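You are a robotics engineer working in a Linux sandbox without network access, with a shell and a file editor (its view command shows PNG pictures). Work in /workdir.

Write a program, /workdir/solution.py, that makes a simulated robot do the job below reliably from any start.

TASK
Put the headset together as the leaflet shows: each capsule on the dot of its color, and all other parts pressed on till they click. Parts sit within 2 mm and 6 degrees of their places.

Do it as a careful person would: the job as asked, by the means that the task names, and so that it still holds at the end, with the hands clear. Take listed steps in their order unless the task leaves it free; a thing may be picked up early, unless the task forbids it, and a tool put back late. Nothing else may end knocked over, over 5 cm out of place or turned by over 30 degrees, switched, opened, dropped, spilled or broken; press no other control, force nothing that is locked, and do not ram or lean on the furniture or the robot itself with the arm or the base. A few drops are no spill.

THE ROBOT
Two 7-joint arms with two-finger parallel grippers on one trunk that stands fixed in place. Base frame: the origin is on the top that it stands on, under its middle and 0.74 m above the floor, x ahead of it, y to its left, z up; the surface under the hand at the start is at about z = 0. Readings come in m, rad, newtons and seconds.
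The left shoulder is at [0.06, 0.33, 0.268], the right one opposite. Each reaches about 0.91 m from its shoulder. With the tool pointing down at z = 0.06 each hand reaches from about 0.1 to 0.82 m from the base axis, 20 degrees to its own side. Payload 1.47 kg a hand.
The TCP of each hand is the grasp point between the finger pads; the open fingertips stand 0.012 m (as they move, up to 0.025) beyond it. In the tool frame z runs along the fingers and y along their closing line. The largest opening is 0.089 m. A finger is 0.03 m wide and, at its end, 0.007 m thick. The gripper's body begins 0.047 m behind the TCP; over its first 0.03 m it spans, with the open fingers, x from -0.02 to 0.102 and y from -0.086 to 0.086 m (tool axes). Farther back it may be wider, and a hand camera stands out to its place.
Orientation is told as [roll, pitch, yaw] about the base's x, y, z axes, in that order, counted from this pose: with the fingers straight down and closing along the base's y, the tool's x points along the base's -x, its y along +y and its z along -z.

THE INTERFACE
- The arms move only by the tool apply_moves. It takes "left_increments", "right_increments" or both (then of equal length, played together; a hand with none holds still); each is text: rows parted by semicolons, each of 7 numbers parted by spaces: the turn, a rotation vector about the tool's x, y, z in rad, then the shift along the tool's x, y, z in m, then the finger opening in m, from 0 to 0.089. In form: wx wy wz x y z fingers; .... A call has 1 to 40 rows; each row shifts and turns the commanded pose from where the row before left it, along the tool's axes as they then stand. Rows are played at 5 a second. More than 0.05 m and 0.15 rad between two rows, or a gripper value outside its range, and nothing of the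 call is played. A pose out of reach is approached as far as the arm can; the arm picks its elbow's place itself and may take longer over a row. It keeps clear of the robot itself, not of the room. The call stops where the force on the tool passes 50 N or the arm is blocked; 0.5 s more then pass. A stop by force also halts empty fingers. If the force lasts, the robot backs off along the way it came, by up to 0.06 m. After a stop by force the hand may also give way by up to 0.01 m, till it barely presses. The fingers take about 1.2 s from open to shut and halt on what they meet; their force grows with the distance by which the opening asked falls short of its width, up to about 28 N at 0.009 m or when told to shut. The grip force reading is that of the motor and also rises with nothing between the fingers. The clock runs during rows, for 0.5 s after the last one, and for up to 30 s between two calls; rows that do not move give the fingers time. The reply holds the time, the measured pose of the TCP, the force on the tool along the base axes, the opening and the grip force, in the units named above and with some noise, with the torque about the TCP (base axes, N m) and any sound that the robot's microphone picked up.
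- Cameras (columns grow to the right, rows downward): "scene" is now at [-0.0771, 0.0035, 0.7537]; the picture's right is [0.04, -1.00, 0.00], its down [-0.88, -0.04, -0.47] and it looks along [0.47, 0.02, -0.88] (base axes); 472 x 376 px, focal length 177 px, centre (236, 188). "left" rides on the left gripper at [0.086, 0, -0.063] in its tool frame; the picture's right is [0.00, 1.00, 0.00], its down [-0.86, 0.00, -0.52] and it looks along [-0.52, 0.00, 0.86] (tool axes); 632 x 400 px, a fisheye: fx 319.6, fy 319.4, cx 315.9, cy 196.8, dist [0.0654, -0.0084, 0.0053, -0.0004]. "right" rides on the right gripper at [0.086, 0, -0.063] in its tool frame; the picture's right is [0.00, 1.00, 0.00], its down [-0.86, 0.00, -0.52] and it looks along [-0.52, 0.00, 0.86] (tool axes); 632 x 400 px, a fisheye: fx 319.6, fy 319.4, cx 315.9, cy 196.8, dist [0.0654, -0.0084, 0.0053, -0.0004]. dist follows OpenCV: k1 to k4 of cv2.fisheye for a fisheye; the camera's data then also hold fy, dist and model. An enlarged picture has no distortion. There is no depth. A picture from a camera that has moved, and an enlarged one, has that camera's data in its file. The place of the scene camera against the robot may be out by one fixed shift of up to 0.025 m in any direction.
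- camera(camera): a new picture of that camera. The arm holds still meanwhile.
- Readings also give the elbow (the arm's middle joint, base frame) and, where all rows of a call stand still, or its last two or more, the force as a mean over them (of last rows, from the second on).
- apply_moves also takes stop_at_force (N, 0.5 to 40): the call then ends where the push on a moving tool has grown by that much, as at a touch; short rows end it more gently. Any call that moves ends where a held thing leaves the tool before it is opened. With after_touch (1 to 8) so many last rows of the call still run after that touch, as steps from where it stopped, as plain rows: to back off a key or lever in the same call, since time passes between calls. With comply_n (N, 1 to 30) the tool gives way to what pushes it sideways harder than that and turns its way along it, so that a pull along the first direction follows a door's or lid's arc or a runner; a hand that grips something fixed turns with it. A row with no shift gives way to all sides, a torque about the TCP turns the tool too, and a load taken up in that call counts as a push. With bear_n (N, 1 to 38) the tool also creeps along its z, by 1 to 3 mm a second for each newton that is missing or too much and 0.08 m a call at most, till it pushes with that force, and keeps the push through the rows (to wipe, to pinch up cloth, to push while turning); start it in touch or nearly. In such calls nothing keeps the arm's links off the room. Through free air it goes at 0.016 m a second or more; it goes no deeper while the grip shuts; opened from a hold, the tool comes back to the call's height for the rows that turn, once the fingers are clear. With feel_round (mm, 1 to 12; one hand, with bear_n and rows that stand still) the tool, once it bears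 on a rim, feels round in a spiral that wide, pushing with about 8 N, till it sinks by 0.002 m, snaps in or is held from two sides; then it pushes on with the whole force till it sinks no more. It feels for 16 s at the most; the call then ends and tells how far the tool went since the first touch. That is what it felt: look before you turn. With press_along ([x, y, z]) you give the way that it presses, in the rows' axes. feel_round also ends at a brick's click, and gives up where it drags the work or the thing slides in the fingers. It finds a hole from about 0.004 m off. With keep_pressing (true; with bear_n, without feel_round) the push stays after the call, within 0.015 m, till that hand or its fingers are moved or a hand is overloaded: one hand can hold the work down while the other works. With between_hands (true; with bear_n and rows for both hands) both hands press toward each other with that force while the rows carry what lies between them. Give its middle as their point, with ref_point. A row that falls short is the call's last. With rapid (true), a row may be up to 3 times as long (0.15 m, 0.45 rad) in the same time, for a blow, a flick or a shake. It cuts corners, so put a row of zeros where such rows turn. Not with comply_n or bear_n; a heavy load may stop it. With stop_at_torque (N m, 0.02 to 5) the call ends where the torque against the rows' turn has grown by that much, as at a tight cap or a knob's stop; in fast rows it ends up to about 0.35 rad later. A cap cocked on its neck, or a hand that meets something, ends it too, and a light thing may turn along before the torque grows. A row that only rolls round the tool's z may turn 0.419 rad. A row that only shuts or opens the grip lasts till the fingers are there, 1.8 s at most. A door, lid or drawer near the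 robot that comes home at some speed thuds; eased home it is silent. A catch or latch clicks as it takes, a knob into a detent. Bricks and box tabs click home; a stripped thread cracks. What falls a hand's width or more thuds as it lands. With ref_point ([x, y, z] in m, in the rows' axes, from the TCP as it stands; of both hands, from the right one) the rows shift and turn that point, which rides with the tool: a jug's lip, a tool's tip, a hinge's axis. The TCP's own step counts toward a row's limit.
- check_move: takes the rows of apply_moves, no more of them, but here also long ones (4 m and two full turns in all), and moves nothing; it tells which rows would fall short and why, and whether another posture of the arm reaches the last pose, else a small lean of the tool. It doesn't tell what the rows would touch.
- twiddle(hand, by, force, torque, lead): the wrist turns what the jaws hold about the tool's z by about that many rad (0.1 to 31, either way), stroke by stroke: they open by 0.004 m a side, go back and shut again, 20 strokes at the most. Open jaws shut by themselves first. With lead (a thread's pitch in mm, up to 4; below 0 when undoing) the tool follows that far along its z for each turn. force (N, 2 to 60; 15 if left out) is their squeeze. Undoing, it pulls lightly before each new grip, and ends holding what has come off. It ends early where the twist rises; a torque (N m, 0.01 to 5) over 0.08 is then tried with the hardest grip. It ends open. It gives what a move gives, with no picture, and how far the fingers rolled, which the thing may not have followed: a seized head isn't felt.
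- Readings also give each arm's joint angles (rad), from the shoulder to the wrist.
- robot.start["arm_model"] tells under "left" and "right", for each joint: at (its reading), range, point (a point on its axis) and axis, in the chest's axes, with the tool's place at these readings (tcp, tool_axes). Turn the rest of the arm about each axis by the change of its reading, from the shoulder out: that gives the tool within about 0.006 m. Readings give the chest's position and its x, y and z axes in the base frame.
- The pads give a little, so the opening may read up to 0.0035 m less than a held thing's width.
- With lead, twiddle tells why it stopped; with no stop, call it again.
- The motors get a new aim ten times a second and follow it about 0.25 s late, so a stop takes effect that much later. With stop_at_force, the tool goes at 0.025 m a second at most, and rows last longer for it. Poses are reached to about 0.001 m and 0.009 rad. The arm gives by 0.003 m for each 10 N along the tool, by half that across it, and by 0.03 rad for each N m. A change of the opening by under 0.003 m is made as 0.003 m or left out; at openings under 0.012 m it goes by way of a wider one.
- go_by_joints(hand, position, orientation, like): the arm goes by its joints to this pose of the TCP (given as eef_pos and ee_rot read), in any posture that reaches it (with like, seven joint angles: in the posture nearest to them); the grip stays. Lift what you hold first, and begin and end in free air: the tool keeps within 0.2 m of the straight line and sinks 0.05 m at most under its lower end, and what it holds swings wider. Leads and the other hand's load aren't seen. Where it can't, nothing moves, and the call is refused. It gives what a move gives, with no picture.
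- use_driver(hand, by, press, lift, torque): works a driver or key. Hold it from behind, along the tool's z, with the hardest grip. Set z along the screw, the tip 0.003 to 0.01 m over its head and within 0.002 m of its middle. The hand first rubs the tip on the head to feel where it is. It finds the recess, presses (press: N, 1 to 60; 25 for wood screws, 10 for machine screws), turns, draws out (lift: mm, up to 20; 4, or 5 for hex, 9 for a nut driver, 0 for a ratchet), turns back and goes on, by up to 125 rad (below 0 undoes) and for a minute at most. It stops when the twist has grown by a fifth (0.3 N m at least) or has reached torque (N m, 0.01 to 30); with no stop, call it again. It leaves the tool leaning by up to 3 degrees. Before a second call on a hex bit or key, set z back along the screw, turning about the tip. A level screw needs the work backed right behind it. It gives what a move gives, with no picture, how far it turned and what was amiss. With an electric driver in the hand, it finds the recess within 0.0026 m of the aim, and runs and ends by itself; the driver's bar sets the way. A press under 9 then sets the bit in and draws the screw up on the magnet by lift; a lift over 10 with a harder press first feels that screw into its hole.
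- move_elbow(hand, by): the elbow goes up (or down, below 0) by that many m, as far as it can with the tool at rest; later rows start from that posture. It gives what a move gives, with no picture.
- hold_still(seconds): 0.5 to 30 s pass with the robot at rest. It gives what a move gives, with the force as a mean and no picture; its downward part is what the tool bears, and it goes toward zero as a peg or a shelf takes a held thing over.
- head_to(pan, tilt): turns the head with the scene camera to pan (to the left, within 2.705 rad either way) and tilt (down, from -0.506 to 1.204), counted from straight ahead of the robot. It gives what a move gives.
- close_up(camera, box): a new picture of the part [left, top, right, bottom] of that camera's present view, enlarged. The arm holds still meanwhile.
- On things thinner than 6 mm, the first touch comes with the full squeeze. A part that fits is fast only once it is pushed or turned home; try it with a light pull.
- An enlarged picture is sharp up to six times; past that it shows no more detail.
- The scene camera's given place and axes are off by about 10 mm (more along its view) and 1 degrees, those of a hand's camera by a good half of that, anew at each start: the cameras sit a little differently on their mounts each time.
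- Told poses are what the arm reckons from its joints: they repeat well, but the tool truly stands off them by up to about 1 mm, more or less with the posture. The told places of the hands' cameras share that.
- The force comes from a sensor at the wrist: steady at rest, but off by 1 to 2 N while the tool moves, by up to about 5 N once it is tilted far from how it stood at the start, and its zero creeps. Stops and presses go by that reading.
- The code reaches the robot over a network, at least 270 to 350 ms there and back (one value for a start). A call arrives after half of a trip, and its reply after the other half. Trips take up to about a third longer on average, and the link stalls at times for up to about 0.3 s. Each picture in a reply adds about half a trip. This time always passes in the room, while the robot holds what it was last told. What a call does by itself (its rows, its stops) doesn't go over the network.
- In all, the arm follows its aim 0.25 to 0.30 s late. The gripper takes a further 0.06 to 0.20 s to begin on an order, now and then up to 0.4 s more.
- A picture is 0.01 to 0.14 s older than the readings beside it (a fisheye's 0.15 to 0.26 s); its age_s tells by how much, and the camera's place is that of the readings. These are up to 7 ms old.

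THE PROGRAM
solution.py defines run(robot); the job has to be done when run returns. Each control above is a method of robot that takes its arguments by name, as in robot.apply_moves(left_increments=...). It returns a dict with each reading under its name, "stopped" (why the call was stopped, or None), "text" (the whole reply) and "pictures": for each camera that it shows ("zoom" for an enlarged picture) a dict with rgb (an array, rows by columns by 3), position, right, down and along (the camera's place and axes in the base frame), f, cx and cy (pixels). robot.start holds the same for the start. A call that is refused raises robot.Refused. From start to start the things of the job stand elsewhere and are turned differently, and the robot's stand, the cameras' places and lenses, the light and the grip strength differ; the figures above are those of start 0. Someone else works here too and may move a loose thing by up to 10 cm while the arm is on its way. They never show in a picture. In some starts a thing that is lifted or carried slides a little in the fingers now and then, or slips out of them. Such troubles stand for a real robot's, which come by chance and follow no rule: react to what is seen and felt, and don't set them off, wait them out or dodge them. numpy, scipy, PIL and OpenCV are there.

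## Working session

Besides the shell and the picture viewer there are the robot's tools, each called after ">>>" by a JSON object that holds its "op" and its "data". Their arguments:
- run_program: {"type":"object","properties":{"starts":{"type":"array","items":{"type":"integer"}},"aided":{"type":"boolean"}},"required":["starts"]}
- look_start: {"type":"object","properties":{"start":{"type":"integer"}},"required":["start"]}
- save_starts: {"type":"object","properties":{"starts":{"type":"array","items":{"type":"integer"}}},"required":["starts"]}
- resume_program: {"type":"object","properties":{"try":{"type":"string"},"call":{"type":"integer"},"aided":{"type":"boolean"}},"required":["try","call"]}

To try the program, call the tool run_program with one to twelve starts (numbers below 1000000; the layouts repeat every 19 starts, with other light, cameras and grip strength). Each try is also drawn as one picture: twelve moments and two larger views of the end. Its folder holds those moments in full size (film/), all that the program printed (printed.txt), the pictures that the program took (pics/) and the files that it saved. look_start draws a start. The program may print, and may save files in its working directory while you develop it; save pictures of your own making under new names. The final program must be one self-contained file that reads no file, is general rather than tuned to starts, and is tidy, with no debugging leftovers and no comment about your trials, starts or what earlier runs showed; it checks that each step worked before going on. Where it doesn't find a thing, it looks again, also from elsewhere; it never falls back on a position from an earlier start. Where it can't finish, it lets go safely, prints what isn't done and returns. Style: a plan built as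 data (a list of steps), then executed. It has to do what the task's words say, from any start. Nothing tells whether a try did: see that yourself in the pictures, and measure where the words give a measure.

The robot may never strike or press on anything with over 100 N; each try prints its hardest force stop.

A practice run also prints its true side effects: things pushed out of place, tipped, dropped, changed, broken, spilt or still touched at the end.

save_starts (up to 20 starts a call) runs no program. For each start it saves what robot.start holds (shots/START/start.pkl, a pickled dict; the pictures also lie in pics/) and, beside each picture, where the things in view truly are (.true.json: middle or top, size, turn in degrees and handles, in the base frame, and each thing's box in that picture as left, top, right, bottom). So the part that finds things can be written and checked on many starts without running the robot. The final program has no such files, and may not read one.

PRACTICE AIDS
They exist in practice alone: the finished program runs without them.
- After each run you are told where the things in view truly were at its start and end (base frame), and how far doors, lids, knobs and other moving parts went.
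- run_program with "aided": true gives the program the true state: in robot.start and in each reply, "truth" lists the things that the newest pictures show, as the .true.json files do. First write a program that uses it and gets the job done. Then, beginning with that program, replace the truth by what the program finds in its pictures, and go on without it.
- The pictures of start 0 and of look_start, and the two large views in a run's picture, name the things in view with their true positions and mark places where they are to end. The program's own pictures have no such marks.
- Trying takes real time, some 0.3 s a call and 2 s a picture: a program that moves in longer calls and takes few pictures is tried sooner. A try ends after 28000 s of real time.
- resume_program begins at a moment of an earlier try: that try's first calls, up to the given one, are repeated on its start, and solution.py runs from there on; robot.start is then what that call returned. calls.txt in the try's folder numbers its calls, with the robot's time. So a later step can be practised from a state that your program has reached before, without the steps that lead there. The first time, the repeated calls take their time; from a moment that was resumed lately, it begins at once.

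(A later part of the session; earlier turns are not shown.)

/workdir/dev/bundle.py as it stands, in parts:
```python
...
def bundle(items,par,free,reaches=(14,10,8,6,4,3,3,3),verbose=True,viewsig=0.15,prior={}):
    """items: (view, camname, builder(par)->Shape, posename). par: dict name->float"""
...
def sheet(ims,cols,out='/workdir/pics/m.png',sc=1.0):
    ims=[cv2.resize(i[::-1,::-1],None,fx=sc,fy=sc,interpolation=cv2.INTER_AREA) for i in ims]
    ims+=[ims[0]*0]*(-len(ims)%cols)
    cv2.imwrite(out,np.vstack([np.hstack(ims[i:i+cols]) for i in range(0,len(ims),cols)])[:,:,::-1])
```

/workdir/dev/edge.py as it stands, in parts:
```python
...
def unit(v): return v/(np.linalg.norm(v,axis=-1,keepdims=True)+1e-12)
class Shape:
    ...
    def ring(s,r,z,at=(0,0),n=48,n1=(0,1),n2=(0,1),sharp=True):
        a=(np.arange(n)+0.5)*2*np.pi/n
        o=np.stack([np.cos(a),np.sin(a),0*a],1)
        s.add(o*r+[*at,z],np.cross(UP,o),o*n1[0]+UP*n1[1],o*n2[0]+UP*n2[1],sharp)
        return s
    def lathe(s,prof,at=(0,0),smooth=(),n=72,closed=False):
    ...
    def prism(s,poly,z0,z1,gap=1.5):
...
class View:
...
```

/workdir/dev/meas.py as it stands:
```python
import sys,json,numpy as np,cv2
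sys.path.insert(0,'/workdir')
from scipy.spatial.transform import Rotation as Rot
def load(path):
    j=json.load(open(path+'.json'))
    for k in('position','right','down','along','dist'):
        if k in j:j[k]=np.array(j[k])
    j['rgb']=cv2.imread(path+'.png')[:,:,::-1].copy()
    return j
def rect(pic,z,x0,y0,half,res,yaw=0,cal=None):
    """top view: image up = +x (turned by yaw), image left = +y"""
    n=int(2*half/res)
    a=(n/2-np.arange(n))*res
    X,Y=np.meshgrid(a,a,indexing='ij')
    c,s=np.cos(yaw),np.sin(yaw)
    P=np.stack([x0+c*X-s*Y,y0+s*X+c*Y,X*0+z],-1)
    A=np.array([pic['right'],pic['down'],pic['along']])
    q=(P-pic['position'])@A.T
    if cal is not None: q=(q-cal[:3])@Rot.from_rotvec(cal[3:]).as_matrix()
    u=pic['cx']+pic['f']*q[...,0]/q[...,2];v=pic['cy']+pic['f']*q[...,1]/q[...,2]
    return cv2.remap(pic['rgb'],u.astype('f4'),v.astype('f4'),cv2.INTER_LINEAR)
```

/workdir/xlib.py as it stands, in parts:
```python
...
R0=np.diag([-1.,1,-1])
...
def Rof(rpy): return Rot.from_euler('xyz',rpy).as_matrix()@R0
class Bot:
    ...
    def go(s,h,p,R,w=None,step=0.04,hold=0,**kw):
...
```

```bash
cd /workdir/dev; cat > pm.py <<'E'
from edge import *
def box(cx,cy,a,b): return [(cx-a,cy-b),(cx+a,cy-b),(cx+a,cy+b),(cx-a,cy+b)]
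def frame(p):
    s=Shape()
    for sx in(-1,1):
        at=(sx*p['f_half'],0)
        s.lathe([(0,p['f_z0']),(p['f_R'],p['f_z0']),(p['f_R'],p['f_h']),(p['f_Rb'],p['f_h']),(p['f_Rb'],p['f_hb1']),(p['f_Rb2'],p['f_hb']),(p['f_Ri2'],p['f_hb']),(p['f_Ri'],p['f_hi1']),(p['f_Ri'],p['f_fl']),(0,p['f_fl'])],at)
        s.ring(p['f_dot'],p['f_dz'],at,72)
        s.prism(box(at[0],(20+p['f_ny'])/2,p['f_nw'],(p['f_ny']-20)/2),p['f_nz0'],p['f_nz'])
    s.prism([(p[f'f_lx{i}'],p[f'f_ly{i}']) for i in range(8)],0,p['f_lz'],gap=1.1)
    s.prism(box(p['f_px'],p['f_py'],p['f_pa'],p['f_pb']),p['f_lz'],p['f_pz'],gap=0.7)
    return s
def capsule(p):
    s=Shape().lathe([(0,0),(p['c_R'],0),(p['c_R'],p['c_h1']),(p['c_R2'],p['c_h']),(0,p['c_h'])])
    return s.ring(p['c_m'],p['c_mz'],n=72).ring(p['c_d'],p['c_dz'],n=36)
def grille(p):
    s=Shape().lathe([(0,0),(p['g_R'],0),(p['g_R'],p['g_h1']),(p['g_R2'],p['g_h']),(0,p['g_h'])])
    for k,n in enumerate((1,6,12,18)):
        for i in range(n):
            a=2*np.pi*i/n+(p[f'g_a{k}']*0.01 if k else 0);r=p[f'g_r{k}'] if k else 0
            s.ring(p['g_d'],p['g_dz'],(r*np.cos(a),r*np.sin(a)),n=8)
    return s
NU=9
def cushion(p):
    return Shape().lathe([(p[f'u_r{i}'],p[f'u_z{i}']) for i in range(NU)],smooth=(2,3,4,5,6))
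def foam(p):
    return Shape().lathe([(0,0),(p['w_R0'],0),(p['w_R'],p['w_h1']),(p['w_R2'],p['w_h2']),(p['w_R3'],p['w_h']),(0,p['w_h'])],smooth=(3,4))
def boom(p):
    s=Shape().prism(box(0,0,p['b_a'],p['b_b']),0,p['b_h'],gap=0.9)
    c=np.array([(p[f'b_x{i}'],p[f'b_y{i}']) for i in range(6)])
    t=unit(np.gradient(c,axis=0));n=np.stack([-t[:,1],t[:,0]],1)*p['b_w']
    s.prism(np.vstack([c-n,(c+n)[::-1]]),p['b_z0'],p['b_z1'])
    s.lathe([(0,p['b_tz']),(p['b_R'],p['b_tz']),(p['b_R'],p['b_h1']),(p['b_R2'],p['b_h2']),(p['b_r'],p['b_h2']),(p['b_r'],p['b_h3']),(p['b_r2'],p['b_h4']),(0,p['b_h4'])],(p['b_px'],p['b_py']),n=36)
    return s
E
cat > g4.py <<'E'
from bundle import *
from pm import *
import pickle
R='/workdir/runs/004_start0/pics/'
V=lambda n:View(load(R+n+'_zoom'))
par={k:v for k,v in pickle.load(open('par_frame.pkl','rb')).items() if k[0]!='v'}
par.update(f_z0=1.5,f_h=9,f_Rb2=19,f_ny=39.5,f_nw=8,f_nz0=1,f_nz=8.5,f_lz=2.5,f_px=-84,f_py=-27,f_pa=4,f_pb=2.5,f_pz=10)
for i,q in enumerate([(-72,-5.3),(-89.8,-20.1),(-92.2,-23.4),(-92.8,-27.9),(-90.8,-32.4),(-86.5,-35.5),(-81.5,-35.6),(-59,-20.7)]): par[f'f_lx{i}'],par[f'f_ly{i}']=q
par.update(c_R=13.9,c_h1=16,c_R2=13,c_h=17,c_m=10.5,c_mz=17,c_d=4,c_dz=17,Cx=255.5,Cy=236.4,Cz=0,Ca=0)
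par.update(b_a=8,b_b=8,b_h=12.3,b_w=3,b_z0=0.2,b_z1=9,b_tz=0,b_R=8.5,b_h1=9,b_R2=7.5,b_h2=10,b_r=4.6,b_h3=23,b_r2=3.6,b_h4=24,b_px=52,b_py=-73.6,Bx=533.86,By=379.2,Bz=0,Ba=-144.9)
for i,q in enumerate([(0.2,-6),(1,-23.2),(6.75,-39.3),(17,-53.6),(32.5,-66),(46,-71.3)]): par[f'b_x{i}'],par[f'b_y{i}']=q
for i,q in enumerate([(24,0),(27,0),(28.5,6),(28.3,12),(25.5,16),(21.5,17),(17.5,15.5),(15.5,10),(24,8)]): par[f'u_r{i}'],par[f'u_z{i}']=q
par.update(Ux=335.5,Uy=201.5,Uz=0,Ua=0)
items=[(V(n),'L',frame,'F') for n in('003','006','007','009','012','014')]+[(V(n),'L',capsule,'C') for n in('018','020','023')]+[(V(n),'L',boom,'B') for n in('036','038','041','045','048')]+[(V(n),'L',cushion,'U') for n in('027','029','032')]
fixed=('Fz','Cz','Bz','Uz','Ca','Ua','u_r0','u_z0','u_z1','u_r8','u_z8','b_tz')
par['Fz']=0
par,ims=bundle(items,par,[k for k in par if k not in fixed],reaches=(10,8,6,5,4,3,3),prior={k:1.0 for k in par if '_' in k},verbose=False)
pickle.dump(par,open('par_all.pkl','wb'))
sheet([ims[i] for i in(4,7,8,10,11,13,14,15,16)],3,sc=0.85)
E
time python3 g4.py | head -1
```

```text
f_half=50.01(0.10) f_z0=1.76(0.18) f_R=25.42(0.08) f_h=8.88(0.15) f_Rb=19.98(0.06) f_hb1=12.66(0.14) f_Rb2=18.76(0.06) f_hb=13.88(0.13) f_Ri2=15.44(0.05) f_Ri=14.42(0.05) f_hi1=12.86(0.14) f_fl=5.18(0.19) f_dot=10.99(0.06) f_dz=5.11(0.16) Fx=331.88(0.15) Fy=8.60(0.19) Fa=-155.65(0.20) L0=2.84(0.32) L1=-1.16(0.20) L2=13.52(0.40) L3=0.55(0.09) L4=-0.82(0.14) L5=-0.13(0.16) f_ny=39.32(0.28) f_nw=7.76(0.15) f_nz0=0.73(0.27) f_nz=7.77(0.23) f_lz=2.67(0.15) f_px=-83.97(0.19) f_py=-27.07(0.15) f_pa=3.74(0.10) f_pb=2.30(0.11) f_pz=9.60(0.19) f_lx0=-72.17(0.78) f_ly0=-5.10(0.68) f_lx1=-89.68(0.72) f_ly1=-20.15(0.66) f_lx2=-92.12(0.44) f_ly2=-23.48(0.74) f_lx3=-92.83(0.34) f_ly3=-28.00(0.71) f_lx4=-90.91(0.46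) f_ly4=-32.60(0.62) f_lx5=-86.59(0.66) f_ly5=-35.65(0.36) f_lx6=-81.46(0.52) f_ly6=-35.70(0.29) f_lx7=-59.05(0.84) f_ly7=-20.63(0.59) c_R=13.99(0.05) c_h1=15.81(0.18) c_R2=12.98(0.04) c_h=16.84(0.18) c_m=10.51(0.04) c_mz=17.04(0.18) c_d=4.10(0.04) c_dz=17.03(0.19) Cx=255.55(0.15) Cy=236.36(0.16) b_a=7.93(0.10) b_b=7.92(0.14) b_h=12.46(0.19) b_w=2.98(0.07) b_z0=0.27(0.19) b_z1=8.64(0.15) b_R=8.48(0.08) b_h1=8.94(0.20) b_R2=7.48(0.10) b_h2=9.98(0.17) b_r=4.48(0.06) b_h3=22.96(0.19) b_r2=3.48(0.08) b_h4=24.00(0.16) b_px=52.11(0.48) b_py=-73.69(0.36) Bx=533.64(0.22) By=379.53(0.20) Ba=-144.52(0.67) b_x0=0.01(0.31) b_y0=-6.01(1.00) b_x1=1.20(0.28) b_y1=-23.06(0.84) b_x2=6.76(0.45) b_y2=-39.17(0.76) b_x3=16.84(0.60) b_y3=-53.59(0.61) b_x4=32.54(0.75) b_y4=-65.91(0.57) b_x5=46.02(0.95) b_y5=-71.26(0.59) u_r1=27.05(0.22) u_r2=28.43(0.27) u_z2=6.00(0.94) u_r3=28.13(0.16) u_z3=12.02(0.80) u_r4=25.64(0.51) u_z4=16.39(0.35) u_r5=21.50(1.00) u_z5=17.00(1.00) u_r6=16.86(0.30) u_z6=16.10(0.35) u_r7=15.47(0.08) u_z7=10.00(1.00) Ux=335.37(0.16) Uy=201.76(0.18)
real	0m25.115s
user	0m25.755s
sys	0m0.391s
```

View /workdir/pics/m.png

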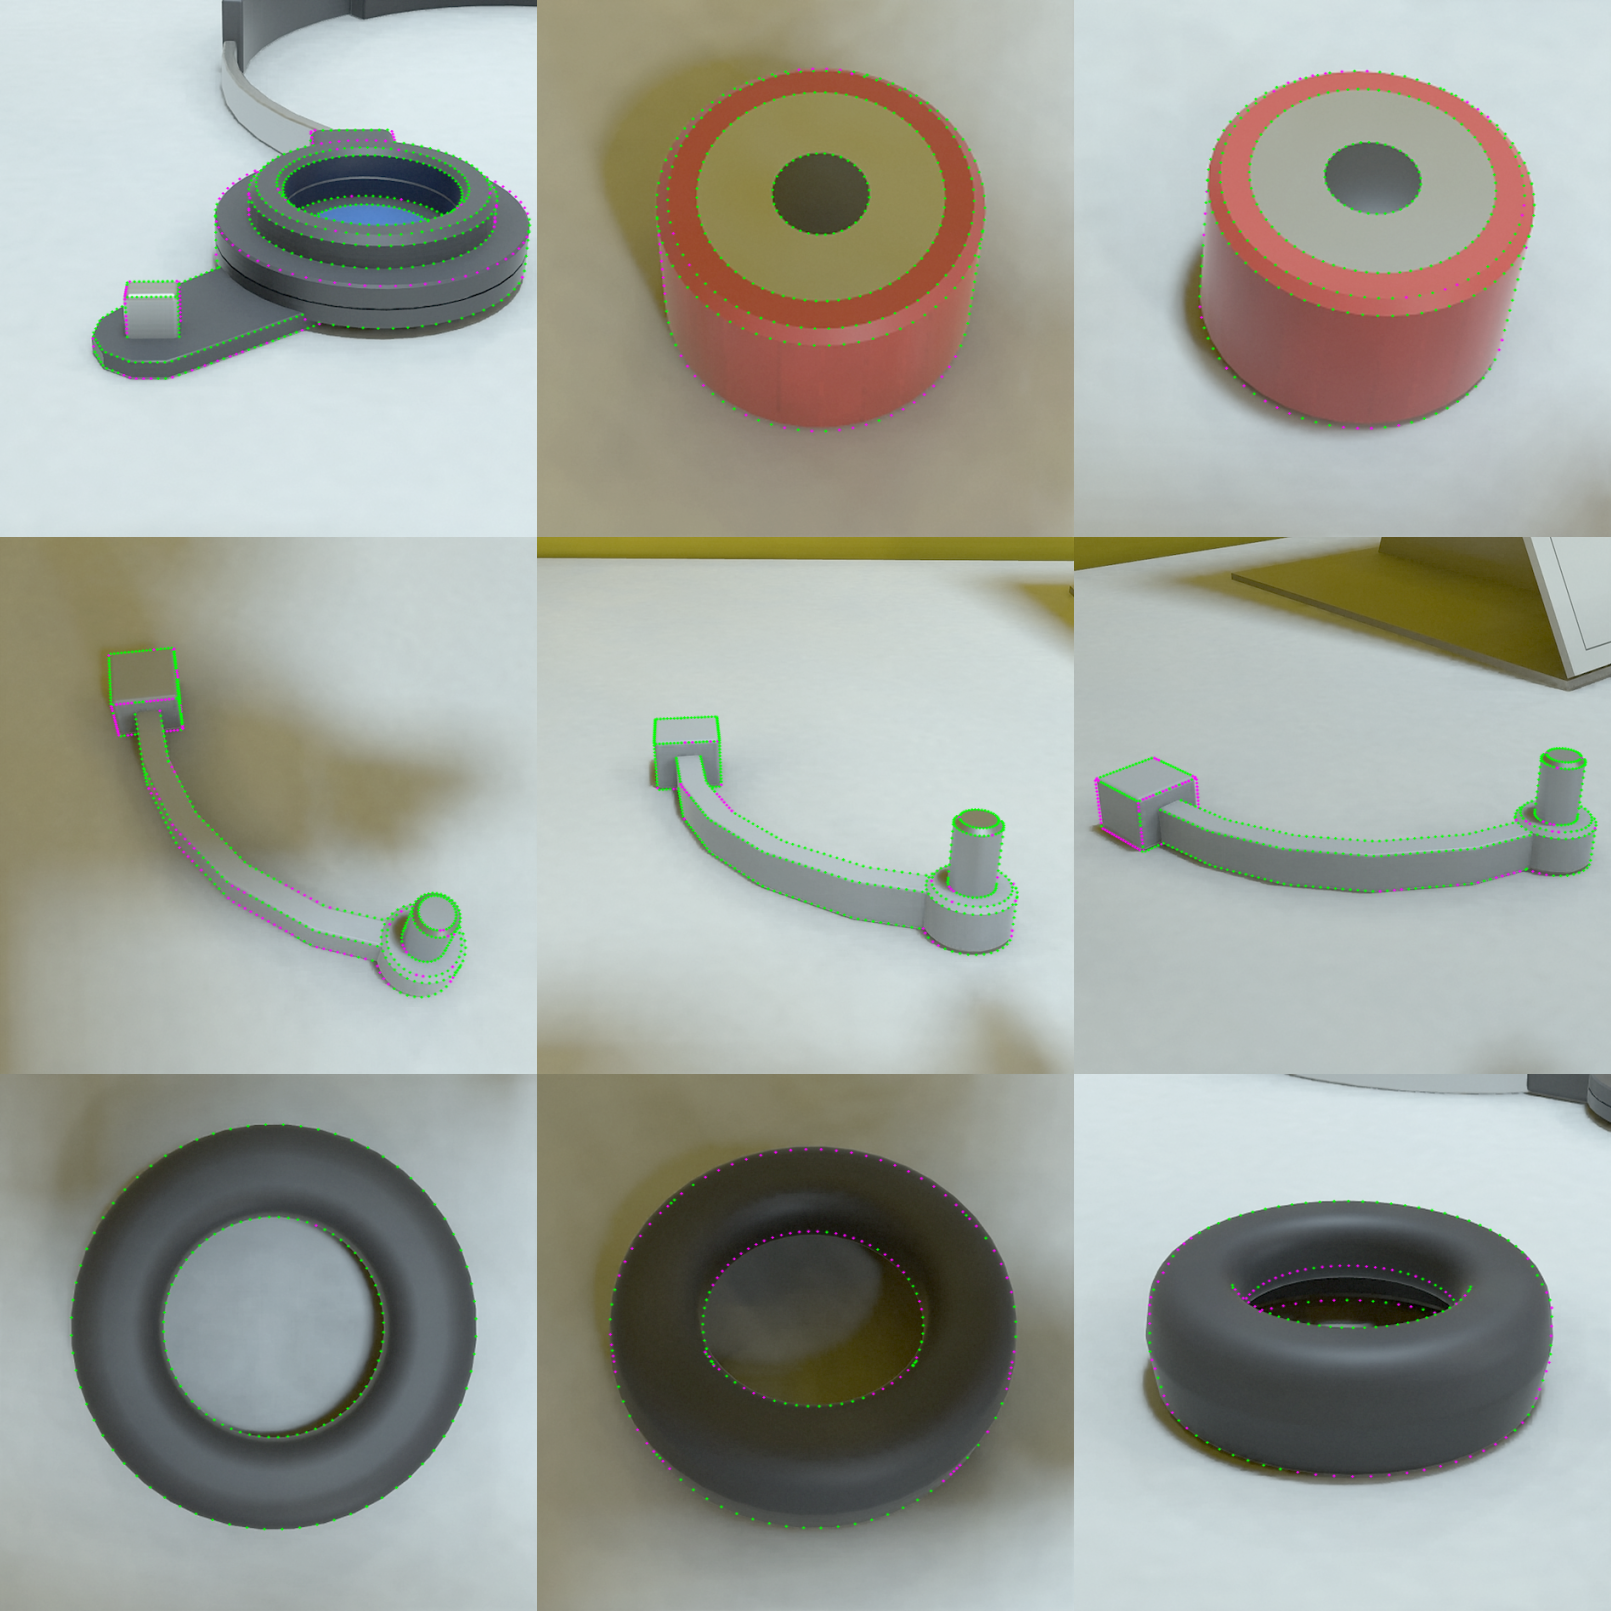

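```bash
cd /workdir
cat xlib.py > solution.py; cat >> solution.py <<'E'
def run(robot):
    b=Bot(robot)
    def raw(h,rows,**kw):
        b.last=robot.apply_moves(**{h+'_increments':rows},**kw)
        r=b.last
        print('  raw',rows[:40],r[h+'_eef_pos'],r[h+'_ee_rot'],r[h+'_ft_force'],r[h+'_width'],r['stopped'],r['clock'])
        return r
    b.go('right',[0.32,-0.36,0.10],R0)
    b.go('left',[0.32,0.36,0.10],R0)
    h='left'
    for i in range(3): raw(h,'0 0 0 0 0 0 0.089')
    for i in range(8): raw(h,'0 0 0 0.0002 0 0 0.089')
    for i in range(8): raw(h,'0 0 0 -0.0002 0 0 0.089')
    for i in range(6): raw(h,'0 0 0 0 0.0005 0 0.089')
    for i in range(6): raw(h,'0 0 0 0 -0.0005 0 0.089')
    for i in range(4): raw(h,'0 0 0 0 0 0.002 0.089')
    for i in range(4): raw(h,'0 0 0 0 0 -0.002 0.089')
    for h,ws in(('left',(0.089,0.07,0.057,0.047,0.028,0.016,0)),('right',(0.089,0.047,0))):
        for w in ws:
            y=0.36 if h=='left' else -0.36
            b.go(h,[0.32,y,0.032],R0,w=w,hold=5)
            r=raw(h,';'.join(['0 0 0 0 0 0.001 %f'%w]*25),stop_at_force=3)
            if w==0.089: print(r['text'])
            b.go(h,[0.32,y,0.10],R0,hold=1)
            if h=='left': robot.close_up(camera=h,box=[60,200,572,400])
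    b.go('left',[0.3,0.3,0.2],R0,w=0.089)
    for goal,yaw in(([0.3,0.0,0.1],0),([0.3,-0.2,0.1],0),([0.15,0.1,0.1],0),([0.3,0.3,0.1],0),([0.3,0.3,0.1],1.5),([0.3,0.3,0.1],3),([0.3,0.3,0.1],4.5),([0.3,0.3,0.1],6),([0.3,0.5,0.1],6)):
        r=b.go('left',goal,Rof([0,0,yaw]));print('   ',r['left_joint angles'],r['left_elbow'],r['clock'])
    print(robot.check_move(left_increments='0 0 0 0.2 0 0 0.089; 0 0 2 0 0 0 0.089;0 0 2 0 0 0 0.089; 0 0 0 0 0 0.05 0.089'))
    print(robot.check_move(left_increments='0 0 0 0 -0.2 0 0.089'))
E
```

```text
(no output)
```

>>> {"op": "run_program", "data": {"starts": [0], "aided": true}}

```text
start 0: the program ran to its end; ended at 151 s after 90 calls; force stops 0; side effects: none; picture: runs/006_start0/film.png
truly, at the start (base frame, m): headset frame middle [0.395, 0.019, 0.009], turned -89.0 degrees; blue speaker capsule middle [0.187, -0.134, 0.009], turned 113.0 degrees; red speaker capsule middle [0.255, 0.237, 0.009], turned 66.0 degrees; speaker grille middle [0.327, -0.118, 0.008], turned 78.0 degrees; ear cushion middle [0.335, 0.202, 0.008], turned -130.0 degrees; speaker grille middle [0.48, -0.251, 0.008], turned -62.0 degrees; ear cushion middle [0.16, -0.242, 0.008], turned -151.0 degrees; microphone boom middle [0.5, 0.349, 0.012], turned -83.0 degrees; foam windscreen middle [0.373, -0.193, 0.012], turned 4.0 degrees; headset leaflet middle [0.622, 0.022, 0.133], turned -90.0 degrees
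truly, at the end (base frame, m): headset frame middle [0.395, 0.019, 0.009], turned -89.0 degrees; blue speaker capsule middle [0.187, -0.134, 0.009], turned 113.0 degrees; red speaker capsule middle [0.255, 0.237, 0.009], turned 66.0 degrees; speaker grille middle [0.327, -0.118, 0.008], turned 78.0 degrees; ear cushion middle [0.335, 0.202, 0.008], turned -130.0 degrees; speaker grille middle [0.48, -0.251, 0.008], turned -62.0 degrees; ear cushion middle [0.16, -0.242, 0.008], turned -151.0 degrees; microphone boom middle [0.5, 0.349, 0.012], turned -83.0 degrees; foam windscreen middle [0.373, -0.193, 0.012], turned 4.0 degrees
017], 'yaw': 113.0, 'tilt': 0, 'foot_top_z': [0.0, 0.017]}, {'name': 'red speaker capsule', 'centre': [0.255, 0.237, 0.009], 'size': [0.028, 0.028, 0.017], 'yaw': 66.0, 'tilt': 0, 'foot_top_z': [0.0, 0.017]}, {'name': 'speaker grille', 'centre': [0.327, -0.118, 0.008], 'size': [0.047, 0.047, 0.017], 'yaw': 78.0, 'tilt': 0, 'foot_top_z': [0.0, 0.017]}, {'name': 'ear cushion', 'centre': [0.335, 0.202, 0.008], 'size': [0.057, 0.057, 0.017], 'yaw': -130.0, 'tilt': 0, 'foot_top_z': [0.0, 0.017]}, {'name': 'speaker grille', 'centre': [0.48, -0.251, 0.008], 'size': [0.047, 0.047, 0.017], 'yaw': -62.0, 'tilt': 0, 'foot_top_z': [0.0, 0.017]}, {'name': 'ear cushion', 'centre': [0.16, -0.242, 0.008], 'size': [0.057, 0.057, 0.017], 'yaw': -151.0, 'tilt': 0, 'foot_top_z': [0.0, 0.017]}, {'name': 'microphone boom', 'centre': [0.5, 0.349, 0.012], 'size': [0.068, 0.09, 0.024], 'yaw': -83.0, 'tilt': 0, 'foot_top_z': [0.0, 0.024]}, {'name': 'foam windscreen', 'centre': [0.373, -0.193, 0.012], 'size': [0.02, 0.02, 0.023], 'yaw': 4.0, 'tilt': 0, 'foot_top_z': [0.0, 0.023]}], 'pictures': {}}
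{'stopped': None, 'text': 'every row is in reach', 'every row is in reach': '', 'truth': [{'name': 'headset frame', 'centre': [0.395, 0.019, 0.009], 'size': [0.168, 0.2, 0.018], 'yaw': -89.0, 'tilt': 0, 'foot_top_z': [0.0, 0.018]}, {'name': 'blue speaker capsule', 'centre': [0.187, -0.134, 0.009], 'size': [0.028, 0.028, 0.017], 'yaw': 113.0, 'tilt': 0, 'foot_top_z': [0.0, 0.017]}, {'name': 'red speaker capsule', 'centre': [0.255, 0.237, 0.009], 'size': [0.028, 0.028, 0.017], 'yaw': 66.0, 'tilt': 0, 'foot_top_z': [0.0, 0.017]}, {'name': 'speaker grille', 'centre': [0.327, -0.118, 0.008], 'size': [0.047, 0.047, 0.017], 'yaw': 78.0, 'tilt': 0, 'foot_top_z': [0.0, 0.017]}, {'name': 'ear cushion', 'centre': [0.335, 0.202, 0.008], 'size': [0.057, 0.057, 0.017], 'yaw': -130.0, 'tilt': 0, 'foot_top_z': [0.0, 0.017]}, {'name': 'speaker grille', 'centre': [0.48, -0.251, 0.008], 'size': [0.047, 0.047, 0.017], 'yaw': -62.0, 'tilt': 0, 'foot_top_z': [0.0, 0.017]}, {'name': 'ear cushion', 'centre': [0.16, -0.242, 0.008], 'size': [0.057, 0.057, 0.017], 'yaw': -151.0, 'tilt': 0, 'foot_top_z': [0.0, 0.017]}, {'name': 'microphone boom', 'centre': [0.5, 0.349, 0.012], 'size': [0.068, 0.09, 0.024], 'yaw': -83.0, 'tilt': 0, 'foot_top_z': [0.0, 0.024]}, {'name': 'foam windscreen', 'centre': [0.373, -0.193, 0.012], 'size': [0.02, 0.02, 0.023], 'yaw': 4.0, 'tilt': 0, 'foot_top_z': [0.0, 0.023]}], 'pictures': {}}
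```

```bash
cd /workdir; cat $(ls -d runs/* | tail -1)/printed.txt | cut -c1-900 | grep -v -e '^right_' -e '^chest' | sed 's/left goal//;s/raw//'
```

```text
right goal [ 0.32 -0.36  0.1 ] got [0.3201, -0.36, 0.1001] [0.004, -0.002, 0.0] None [-0.1, -0.3, 0.0] 0.0889 [6.283, -0.698]
 [0.32 0.36 0.1 ] got [0.3196, 0.3603, 0.1001] [-0.004, 0.0, -0.002] None [0.2, 0.0, 0.1] 0.0889 [0.698, -6.283]
   0 0 0 0 0 0 0.089 [0.3196, 0.3601, 0.1003] [0.0, 0.0, -0.002] [0.2, 0.1, 0.2] 0.0889 None 5.6
   0 0 0 0 0 0 0.089 [0.3197, 0.3601, 0.1003] [0.0, 0.0, -0.002] [0.2, 0.1, 0.1] 0.0889 None 6.7
   0 0 0 0 0 0 0.089 [0.3197, 0.3601, 0.1003] [0.0, 0.0, -0.002] [0.1, 0.1, 0.1] 0.0889 None 7.8
   0 0 0 0.0002 0 0 0.089 [0.3197, 0.3601, 0.1003] [0.0, 0.0, -0.002] [0.2, 0.2, 0.1] 0.0889 None 8.9
   0 0 0 0.0002 0 0 0.089 [0.3197, 0.3601, 0.1003] [0.0, 0.0, -0.002] [0.2, 0.1, 0.2] 0.0889 None 10.1
   0 0 0 0.0002 0 0 0.089 [0.3197, 0.3601, 0.1003] [0.0, 0.0, -0.002] [0.2, 0.2, 0.2] 0.0889 None 11.2
   0 0 0 0.0002 0 0 0.089 [0.3186, 0.36, 0.1003] [0.0, 0.0, 0.0] [0.2, 0.2, 0.1] 0.0889 None 12.2
   0 0 0 0.0002 0 0 0.089 [0.3186, 0.36, 0.1003] [0.0, 0.0, -0.002] [0.1, 0.2, 0.1] 0.0889 None 13.4
   0 0 0 0.0002 0 0 0.089 [0.3186, 0.3599, 0.1003] [0.0, 0.0, -0.002] [0.2, 0.2, 0.2] 0.0889 None 14.5
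   0 0 0 0.0002 0 0 0.089 [0.3186, 0.3599, 0.1003] [0.0, 0.0, -0.002] [0.3, 0.1, 0.1] 0.0889 None 15.6
   0 0 0 0.0002 0 0 0.089 [0.3186, 0.3599, 0.1003] [0.0, 0.0, -0.002] [0.2, 0.2, 0.2] 0.0889 None 16.8
   0 0 0 -0.0002 0 0 0.089 [0.3186, 0.3599, 0.1003] [0.0, 0.0, -0.002] [0.2, 0.1, 0.1] 0.0889 None 17.9
   0 0 0 -0.0002 0 0 0.089 [0.3186, 0.3599, 0.1003] [0.0, 0.0, -0.002] [0.3, 0.2, 0.2] 0.0889 None 19.1
   0 0 0 -0.0002 0 0 0.089 [0.3186, 0.3599, 0.1003] [0.0, 0.0, -0.002] [0.2, 0.1, 0.1] 0.0889 None 20.1
   0 0 0 -0.0002 0 0 0.089 [0.3186, 0.3599, 0.1003] [0.0, 0.0, -0.002] [0.2, 0.1, 0.2] 0.0889 None 21.2
   0 0 0 -0.0002 0 0 0.089 [0.3186, 0.3599, 0.1003] [0.0, 0.0, -0.002] [0.2, 0.1, 0.1] 0.0889 None 22.3
   0 0 0 -0.0002 0 0 0.089 [0.3195, 0.3602, 0.1] [0.0, 0.0, -0.002] [0.3, 0.3, 0.1] 0.0889 None 23.5
   0 0 0 -0.0002 0 0 0.089 [0.3195, 0.3602, 0.1001] [0.0, 0.0, -0.002] [0.3, 0.2, 0.1] 0.0889 None 24.6
   0 0 0 -0.0002 0 0 0.089 [0.3195, 0.3602, 0.1] [0.0, 0.0, -0.002] [0.2, 0.1, 0.1] 0.0889 None 25.6
   0 0 0 0 0.0005 0 0.089 [0.3195, 0.3602, 0.1] [0.0, 0.0, -0.002] [0.3, 0.2, 0.2] 0.0889 None 26.7
   0 0 0 0 0.0005 0 0.089 [0.3194, 0.3613, 0.1002] [0.0, 0.0, 0.0] [0.2, 0.2, 0.2] 0.0889 None 27.8
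   0 0 0 0 0.0005 0 0.089 [0.3194, 0.3613, 0.1002] [0.0, 0.0, -0.002] [0.2, 0.0, 0.2] 0.0889 None 28.9
   0 0 0 0 0.0005 0 0.089 [0.3194, 0.3622, 0.1002] [0.0, 0.0, 0.0] [0.3, 0.1, 0.2] 0.0889 None 30.0
   0 0 0 0 0.0005 0 0.089 [0.3195, 0.3622, 0.1002] [0.0, 0.0, -0.002] [0.2, 0.1, 0.2] 0.0889 None 31.1
   0 0 0 0 0.0005 0 0.089 [0.3196, 0.3632, 0.1003] [0.0, 0.0, 0.0] [0.2, 0.0, 0.3] 0.0889 None 32.2
   0 0 0 0 -0.0005 0 0.089 [0.3195, 0.3632, 0.1003] [0.0, 0.0, -0.002] [0.2, 0.0, 0.1] 0.0889 None 33.3
   0 0 0 0 -0.0005 0 0.089 [0.3197, 0.3622, 0.1] [0.0, 0.0, -0.002] [0.3, 0.1, 0.1] 0.0889 None 34.3
   0 0 0 0 -0.0005 0 0.089 [0.3197, 0.3623, 0.1] [0.0, 0.0, -0.002] [0.3, 0.2, 0.2] 0.0889 None 35.4
   0 0 0 0 -0.0005 0 0.089 [0.3195, 0.3611, 0.0999] [0.0, 0.0, -0.002] [0.2, 0.3, 0.1] 0.0889 None 36.6
   0 0 0 0 -0.0005 0 0.089 [0.3195, 0.3612, 0.0999] [0.0, 0.0, -0.002] [0.2, 0.2, 0.1] 0.0889 None 37.7
   0 0 0 0 -0.0005 0 0.089 [0.3197, 0.3601, 0.1] [0.0, 0.0, -0.002] [0.1, 0.3, 0.0] 0.0889 None 38.8
   0 0 0 0 0 0.002 0.089 [0.3199, 0.3603, 0.0976] [0.0, 0.0, -0.002] [0.3, 0.2, 0.0] 0.0889 None 39.9
   0 0 0 0 0 0.002 0.089 [0.3199, 0.3603, 0.0968] [0.0, 0.0, -0.002] [0.3, 0.1, 0.1] 0.0889 None 41.0
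   0 0 0 0 0 0.002 0.089 [0.3199, 0.3601, 0.0945] [0.0, 0.0, 0.0] [0.1, 0.1, 0.1] 0.0889 None 42.1
   0 0 0 0 0 0.002 0.089 [0.3201, 0.3602, 0.0923] [0.0, 0.0, -0.002] [0.3, 0.1, 0.0] 0.0889 None 43.2
   0 0 0 0 0 -0.002 0.089 [0.32, 0.3603, 0.0941] [0.0, 0.0, -0.002] [0.4, 0.1, 0.1] 0.0889 None 44.3
   0 0 0 0 0 -0.002 0.089 [0.32, 0.3601, 0.0963] [0.0, 0.0, -0.002] [0.3, 0.0, -0.1] 0.0889 None 45.4
   0 0 0 0 0 -0.002 0.089 [0.3199, 0.3603, 0.0983] [0.0, 0.0, -0.002] [0.4, 0.2, 0.0] 0.0889 None 46.6
   0 0 0 0 0 -0.002 0.089 [0.3201, 0.3603, 0.1001] [0.0, -0.002, 0.0] [0.4, 0.2, -0.1] 0.0889 None 47.7
 [0.32  0.36  0.032] got [0.3195, 0.36, 0.0322] [0.0, 0.0, -0.002] None [0.2, 0.1, 0.2] 0.0889 [0.524, -6.283]
   0 0 0 0 0 0.001 0.089000;0 0 0 0 0 0.001 [0.3197, 0.3602, 0.0122] [0.0, 0.0, 0.0] [0.4, 0.0, 0.5] 0.0889 stopped in row 22 (left hand): the force on the tool changed by as much as was asked; the commanded pose now lies on the row's line, as far along as the tool got 55.3
clock: 55.3
left_eef_pos: [0.3197, 0.3602, 0.0122]
left_ee_rot: [0.0, 0.0, 0.0]
left_ft_force: [0.4, 0.0, 0.5]
left_torque: [-0.02, 0.03, 0.01]
left_width: 0.0889
left_gripper_force: 0.3
left_joint angles: [0.541, -0.168, -0.775, 2.972, -0.391, 0.311, -2.995]
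left_elbow: [0.069, 0.368, 0.563]
left joints allow a turn about the tool's z of: [0.524, -6.283]
head pan, tilt: [0.042, 1.084]
stopped in row 22 (left hand): the force on the tool changed by as much as was asked; the commanded pose now lies on the row's line, as far along as the tool got
 [0.32 0.36 0.1 ] got [0.3196, 0.36, 0.0999] [0.0, -0.002, 0.0] None [0.3, 0.1, 0.0] 0.0889 [0.698, -6.283]
 [0.32  0.36  0.032] got [0.3203, 0.3599, 0.0322] [0.0, 0.003, 0.0] None [0.2, 0.1, 0.2] 0.0698 [0.524, -6.283]
   0 0 0 0 0 0.001 0.070000;0 0 0 0 0 0.001 [0.3203, 0.3602, 0.0189] [0.0, 0.003, 0.0] [0.2, 0.3, 0.7] 0.0698 stopped in row 16 (left hand): the force on the tool changed by as much as was asked; the commanded pose now lies on the row's line, as far along as the tool got 63.8
 [0.32 0.36 0.1 ] got [0.3195, 0.3595, 0.0996] [0.0, 0.003, 0.0] None [0.3, 0.0, 0.1] 0.0698 [0.698, -6.283]
 [0.32  0.36  0.032] got [0.3205, 0.3595, 0.0325] [0.0, -0.002, 0.0] None [0.2, -0.1, 0.2] 0.0569 [0.524, -6.283]
   0 0 0 0 0 0.001 0.057000;0 0 0 0 0 0.001 [0.3209, 0.3598, 0.0217] [0.0, -0.002, 0.0] [0.5, -0.1, 1.3] 0.0569 stopped in row 12 (left hand): the force on the tool changed by as much as was asked; the commanded pose now lies on the row's line, as far along as the tool got 71.7
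 [0.32 0.36 0.1 ] got [0.3189, 0.3598, 0.0995] [0.002, -0.002, 0.0] None [0.3, 0.1, -0.1] 0.0569 [0.698, -6.283]
 [0.32  0.36  0.032] got [0.32, 0.3603, 0.0322] [0.0, -0.002, 0.0] None [0.3, -0.1, 0.2] 0.0468 [0.524, -6.283]
   0 0 0 0 0 0.001 0.047000;0 0 0 0 0 0.001 [0.3206, 0.3603, 0.0233] [0.0, 0.0, 0.0] [0.0, -0.1, 0.5] 0.0468 stopped in row 11 (left hand): the force on the tool changed by as much as was asked; the commanded pose now lies on the row's line, as far along as the tool got 79.1
 [0.32 0.36 0.1 ] got [0.3201, 0.3603, 0.1004] [-0.002, 0.002, 0.002] None [0.2, 0.1, 0.1] 0.0468 [0.698, -6.283]
 [0.32  0.36  0.032] got [0.32, 0.3593, 0.0316] [-0.002, 0.002, 0.002] None [0.2, 0.0, 0.3] 0.0281 [0.524, -6.283]
   0 0 0 0 0 0.001 0.028000;0 0 0 0 0 0.001 [0.3203, 0.3603, 0.0252] [-0.002, 0.002, 0.002] [0.3, 0.1, 0.4] 0.0281 stopped in row 8 (left hand): the force on the tool changed by as much as was asked; the commanded pose now lies on the row's line, as far along as the tool got 85.9
 [0.32 0.36 0.1 ] got [0.3194, 0.3595, 0.0999] [-0.002, -0.003, -0.007] None [0.4, 0.0, 0.0] 0.0281 [0.698, -6.283]
 [0.32  0.36  0.032] got [0.3198, 0.3603, 0.0322] [0.007, 0.002, 0.002] None [0.4, 0.2, 0.2] 0.016 [0.524, -6.283]
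   0 0 0 0 0 0.001 0.016000;0 0 0 0 0 0.001 [0.3203, 0.3603, 0.0255] [0.007, 0.0, 0.002] [0.7, 0.1, 0.9] 0.016 stopped in row 8 (left hand): the force on the tool changed by as much as was asked; the commanded pose now lies on the row's line, as far along as the tool got 92.8
 [0.32 0.36 0.1 ] got [0.3196, 0.3596, 0.0995] [-0.002, 0.0, 0.002] None [0.3, -0.1, 0.1] 0.016 [0.698, -6.283]
 [0.32  0.36  0.032] got [0.3202, 0.3607, 0.0319] [-0.002, 0.0, 0.002] None [0.3, 0.0, 0.3] 0.0 [0.524, -6.283]
   0 0 0 0 0 0.001 0.000000;0 0 0 0 0 0.001 [0.3199, 0.3609, 0.0244] [-0.002, 0.0, 0.002] [0.1, 0.0, 0.9] 0.0 stopped in row 10 (left hand): the force on the tool changed by as much as was asked; the commanded pose now lies on the row's line, as far along as the tool got 100.0
 [0.32 0.36 0.1 ] got [0.3202, 0.3597, 0.0995] [-0.002, 0.0, 0.002] None [0.2, -0.1, 0.0] 0.0 [0.698, -6.283]
right goal [ 0.32  -0.36   0.032] got [0.3201, -0.3603, 0.0323] [0.0, 0.0, 0.0] None [0.1, -0.5, 0.0] 0.0889 [6.283, -0.524]
   0 0 0 0 0 0.001 0.089000;0 0 0 0 0 0.001 [0.3203, -0.3602, 0.0124] [0.0, 0.0, -0.002] [0.2, -0.6, -0.2] 0.0889 stopped in row 21 (right hand): the force on the tool changed by as much as was asked; the commanded pose now lies on the row's line, as far along as the tool got 109.3
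clock: 109.3
left_eef_pos: [0.3204, 0.3595, 0.0996]
left_ee_rot: [-0.002, 0.0, -0.007]
left_ft_force: [0.0, -0.1, 0.0]
left_torque: [0.01, 0.01, 0.0]
left_width: 0.0
left_gripper_force: 22.9
left_joint angles: [0.471, -0.632, -0.672, 2.906, -0.522, 0.829, -2.878]
left_elbow: [-0.05, 0.423, 0.5287]
right joints allow a turn about the tool's z of: [6.283, -0.698]
head pan, tilt: [0.042, 1.084]
stopped in row 21 (right hand): the force on the tool changed by as much as was asked; the commanded pose now lies on the row's line, as far along as the tool got
right goal [ 0.32 -0.36  0.1 ] got [0.3196, -0.3597, 0.0999] [0.0, -0.002, 0.0] None [0.2, -0.3, -0.1] 0.0889 [6.283, -0.698]
right goal [ 0.32  -0.36   0.032] got [0.3194, -0.3601, 0.032] [0.0, 0.004, -0.002] None [0.1, -0.6, -0.1] 0.0472 [6.283, -0.524]
   0 0 0 0 0 0.001 0.047000;0 0 0 0 0 0.001 [0.3197, -0.3602, 0.0234] [0.0, 0.004, 0.0] [-0.5, -0.3, 0.5] 0.0472 stopped in row 11 (right hand): the force on the tool changed by as much as was asked; the commanded pose now lies on the row's line, as far along as the tool got 116.4
right goal [ 0.32 -0.36  0.1 ] got [0.3203, -0.36, 0.1001] [0.002, -0.004, -0.002] None [0.1, -0.3, 0.1] 0.0472 [6.283, -0.698]
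right goal [ 0.32  -0.36   0.032] got [0.3198, -0.36, 0.0316] [0.0, 0.0, 0.002] None [-0.2, -0.6, -0.4] 0.0 [6.283, -0.524]
   0 0 0 0 0 0.001 0.000000;0 0 0 0 0 0.001 [0.32, -0.36, 0.0244] [0.0, 0.0, 0.002] [0.1, -0.4, 0.1] 0.0 stopped in row 10 (right hand): the force on the tool changed by as much as was asked; the commanded pose now lies on the row's line, as far along as the tool got 123.1
right goal [ 0.32 -0.36  0.1 ] got [0.3198, -0.3601, 0.1001] [0.0, 0.0, 0.002] None [0.0, -0.4, 0.1] 0.0 [6.283, -0.698]
 [0.3 0.3 0.2] got [0.2996, 0.3002, 0.2006] [0.0, 0.0, 0.0] None [0.1, -0.1, 0.1] 0.076 [1.222, -6.109]
 [0.3 0.  0.1] got [0.3001, -0.0005, 0.0988] [-0.002, 0.002, -0.002] None [0.2, 0.3, 0.0] 0.0889 [0.698, -5.236]
    [0.986, 0.009, -0.045, 2.443, 0.003, 0.689, -2.204] [0.092, 0.2861, 0.5609] 128.8
 [ 0.3 -0.2  0.1] got [0.3006, -0.2001, 0.0987] [0.003, 0.003, 0.0] None [0.1, -0.1, -0.1] 0.0889 [1.571, -5.585]
    [1.089, 0.517, 0.065, 1.721, -0.038, 0.909, -1.972] [0.1452, 0.1599, 0.4969] 130.7
 [0.15 0.1  0.1 ] got [0.1498, 0.1, 0.0996] [-0.002, -0.003, 0.0] None [0.2, 0.0, 0.2] 0.0889 [1.92, -5.76]
    [1.148, -0.606, 0.063, 2.979, 0.047, 0.764, -1.976] [0.006, 0.4419, 0.5391] 133.4
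 [0.3 0.3 0.1] got [0.3, 0.3016, 0.1013] [-0.002, 0.0, 0.0] None [-0.3, 0.6, 0.0] 0.0889 [0.873, -6.283]
    [0.539, -0.698, -0.51, 2.974, -0.429, 0.848, -2.712] [-0.0581, 0.431, 0.522] 135.7
 [0.3 0.3 0.1] got [0.3002, 0.2993, 0.1003] [-0.005, -0.009, 1.503] None [0.1, 0.1, 0.3] 0.0889 [2.443, -5.236]
    [0.276, -0.641, -0.175, 2.991, -0.162, 0.784, -1.389] [-0.066, 0.375, 0.5339] 138.8
 [0.3 0.3 0.1] got [0.3, 0.2999, 0.0999] [0.002, -0.005, 3.0] None [0.3, 0.2, 0.2] 0.0889 [3.84, -3.84]
    [0.014, -0.628, 0.133, 2.986, 0.113, 0.789, -0.099] [-0.07, 0.325, 0.5361] 141.9
 [0.3 0.3 0.1] got [0.2997, 0.3, 0.1001] [0.002, -0.007, -1.784] None [0.4, 0.1, 0.2] 0.0889 [5.411, -2.269]
    [-0.264, -0.684, 0.466, 2.979, 0.401, 0.833, 1.187] [-0.0769, 0.269, 0.5248] 145.0
 [0.3 0.3 0.1] got [0.3003, 0.2997, 0.1002] [0.005, 0.002, -0.285] None [-0.1, 0.1, 0.3] 0.0889 [6.283, -0.698]
    [-0.522, -0.798, 0.771, 2.953, 0.66, 0.937, 2.503] [-0.081, 0.2069, 0.5001] 148.1
 [0.3 0.5 0.1] got [0.299, 0.5009, 0.1003] [-0.005, -0.002, -0.284] None [0.3, 0.0, 0.4] 0.0889 [6.109, -1.571]
    [-1.044, -0.422, 0.461, 2.819, 0.284, 0.728, 2.025] [0.041, 0.2518, 0.5549] 150.4
{'stopped': None, 'text': 'every row is in reach', 'every row is in reach': '', 'truth': [{'name': 'headset frame', 'centre': [0.395, 0.019, 0.009], 'size': [0.168, 0.2, 0.018], 'yaw': -89.0, 'tilt': 0, 'foot_top_z': [0.0, 0.018]}, {'name': 'blue speaker capsule', 'centre': [0.187, -0.134, 0.009], 'size': [0.028, 0.028, 0.017], 'yaw': 113.0, 'tilt': 0, 'foot_top_z': [0.0, 0.017]}, {'name': 'red speaker capsule', 'centre': [0.255, 0.237, 0.009], 'size': [0.028, 0.028, 0.017], 'yaw': 66.0, 'tilt': 0, 'foot_top_z': [0.0, 0.017]}, {'name': 'speaker grille', 'centre': [0.327, -0.118, 0.008], 'size': [0.047, 0.047, 0.017], 'yaw':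 78.0, 'tilt': 0, 'foot_top_z': [0.0, 0.017]}, {'name': 'ear cushion', 'centre': [0.335, 0.202, 0.008], 'size': [0.057, 0.057, 0.017], 'yaw': -130.0, 'tilt': 0, 'foot_top_z': [0.0, 0.017]}, {'name': 'speaker grille', 'centre': [0.48, -0.251, 0.008], 'size': [0.047, 0.0
{'stopped': None, 'text': 'every row is in reach', 'every row is in reach': '', 'truth': [{'name': 'headset frame', 'centre': [0.395, 0.019, 0.009], 'size': [0.168, 0.2, 0.018], 'yaw': -89.0, 'tilt': 0, 'foot_top_z': [0.0, 0.018]}, {'name': 'blue speaker capsule', 'centre': [0.187, -0.134, 0.009], 'size': [0.028, 0.028, 0.017], 'yaw': 113.0, 'tilt': 0, 'foot_top_z': [0.0, 0.017]}, {'name': 'red speaker capsule', 'centre': [0.255, 0.237, 0.009], 'size': [0.028, 0.028, 0.017], 'yaw': 66.0, 'tilt': 0, 'foot_top_z': [0.0, 0.017]}, {'name': 'speaker grille', 'centre': [0.327, -0.118, 0.008], 'size': [0.047, 0.047, 0.017], 'yaw': 78.0, 'tilt': 0, 'foot_top_z': [0.0, 0.017]}, {'name': 'ear cushion', 'centre': [0.335, 0.202, 0.008], 'size': [0.057, 0.057, 0.017], 'yaw': -130.0, 'tilt': 0, 'foot_top_z': [0.0, 0.017]}, {'name': 'speaker grille', 'centre': [0.48, -0.251, 0.008], 'size': [0.047, 0.0
```

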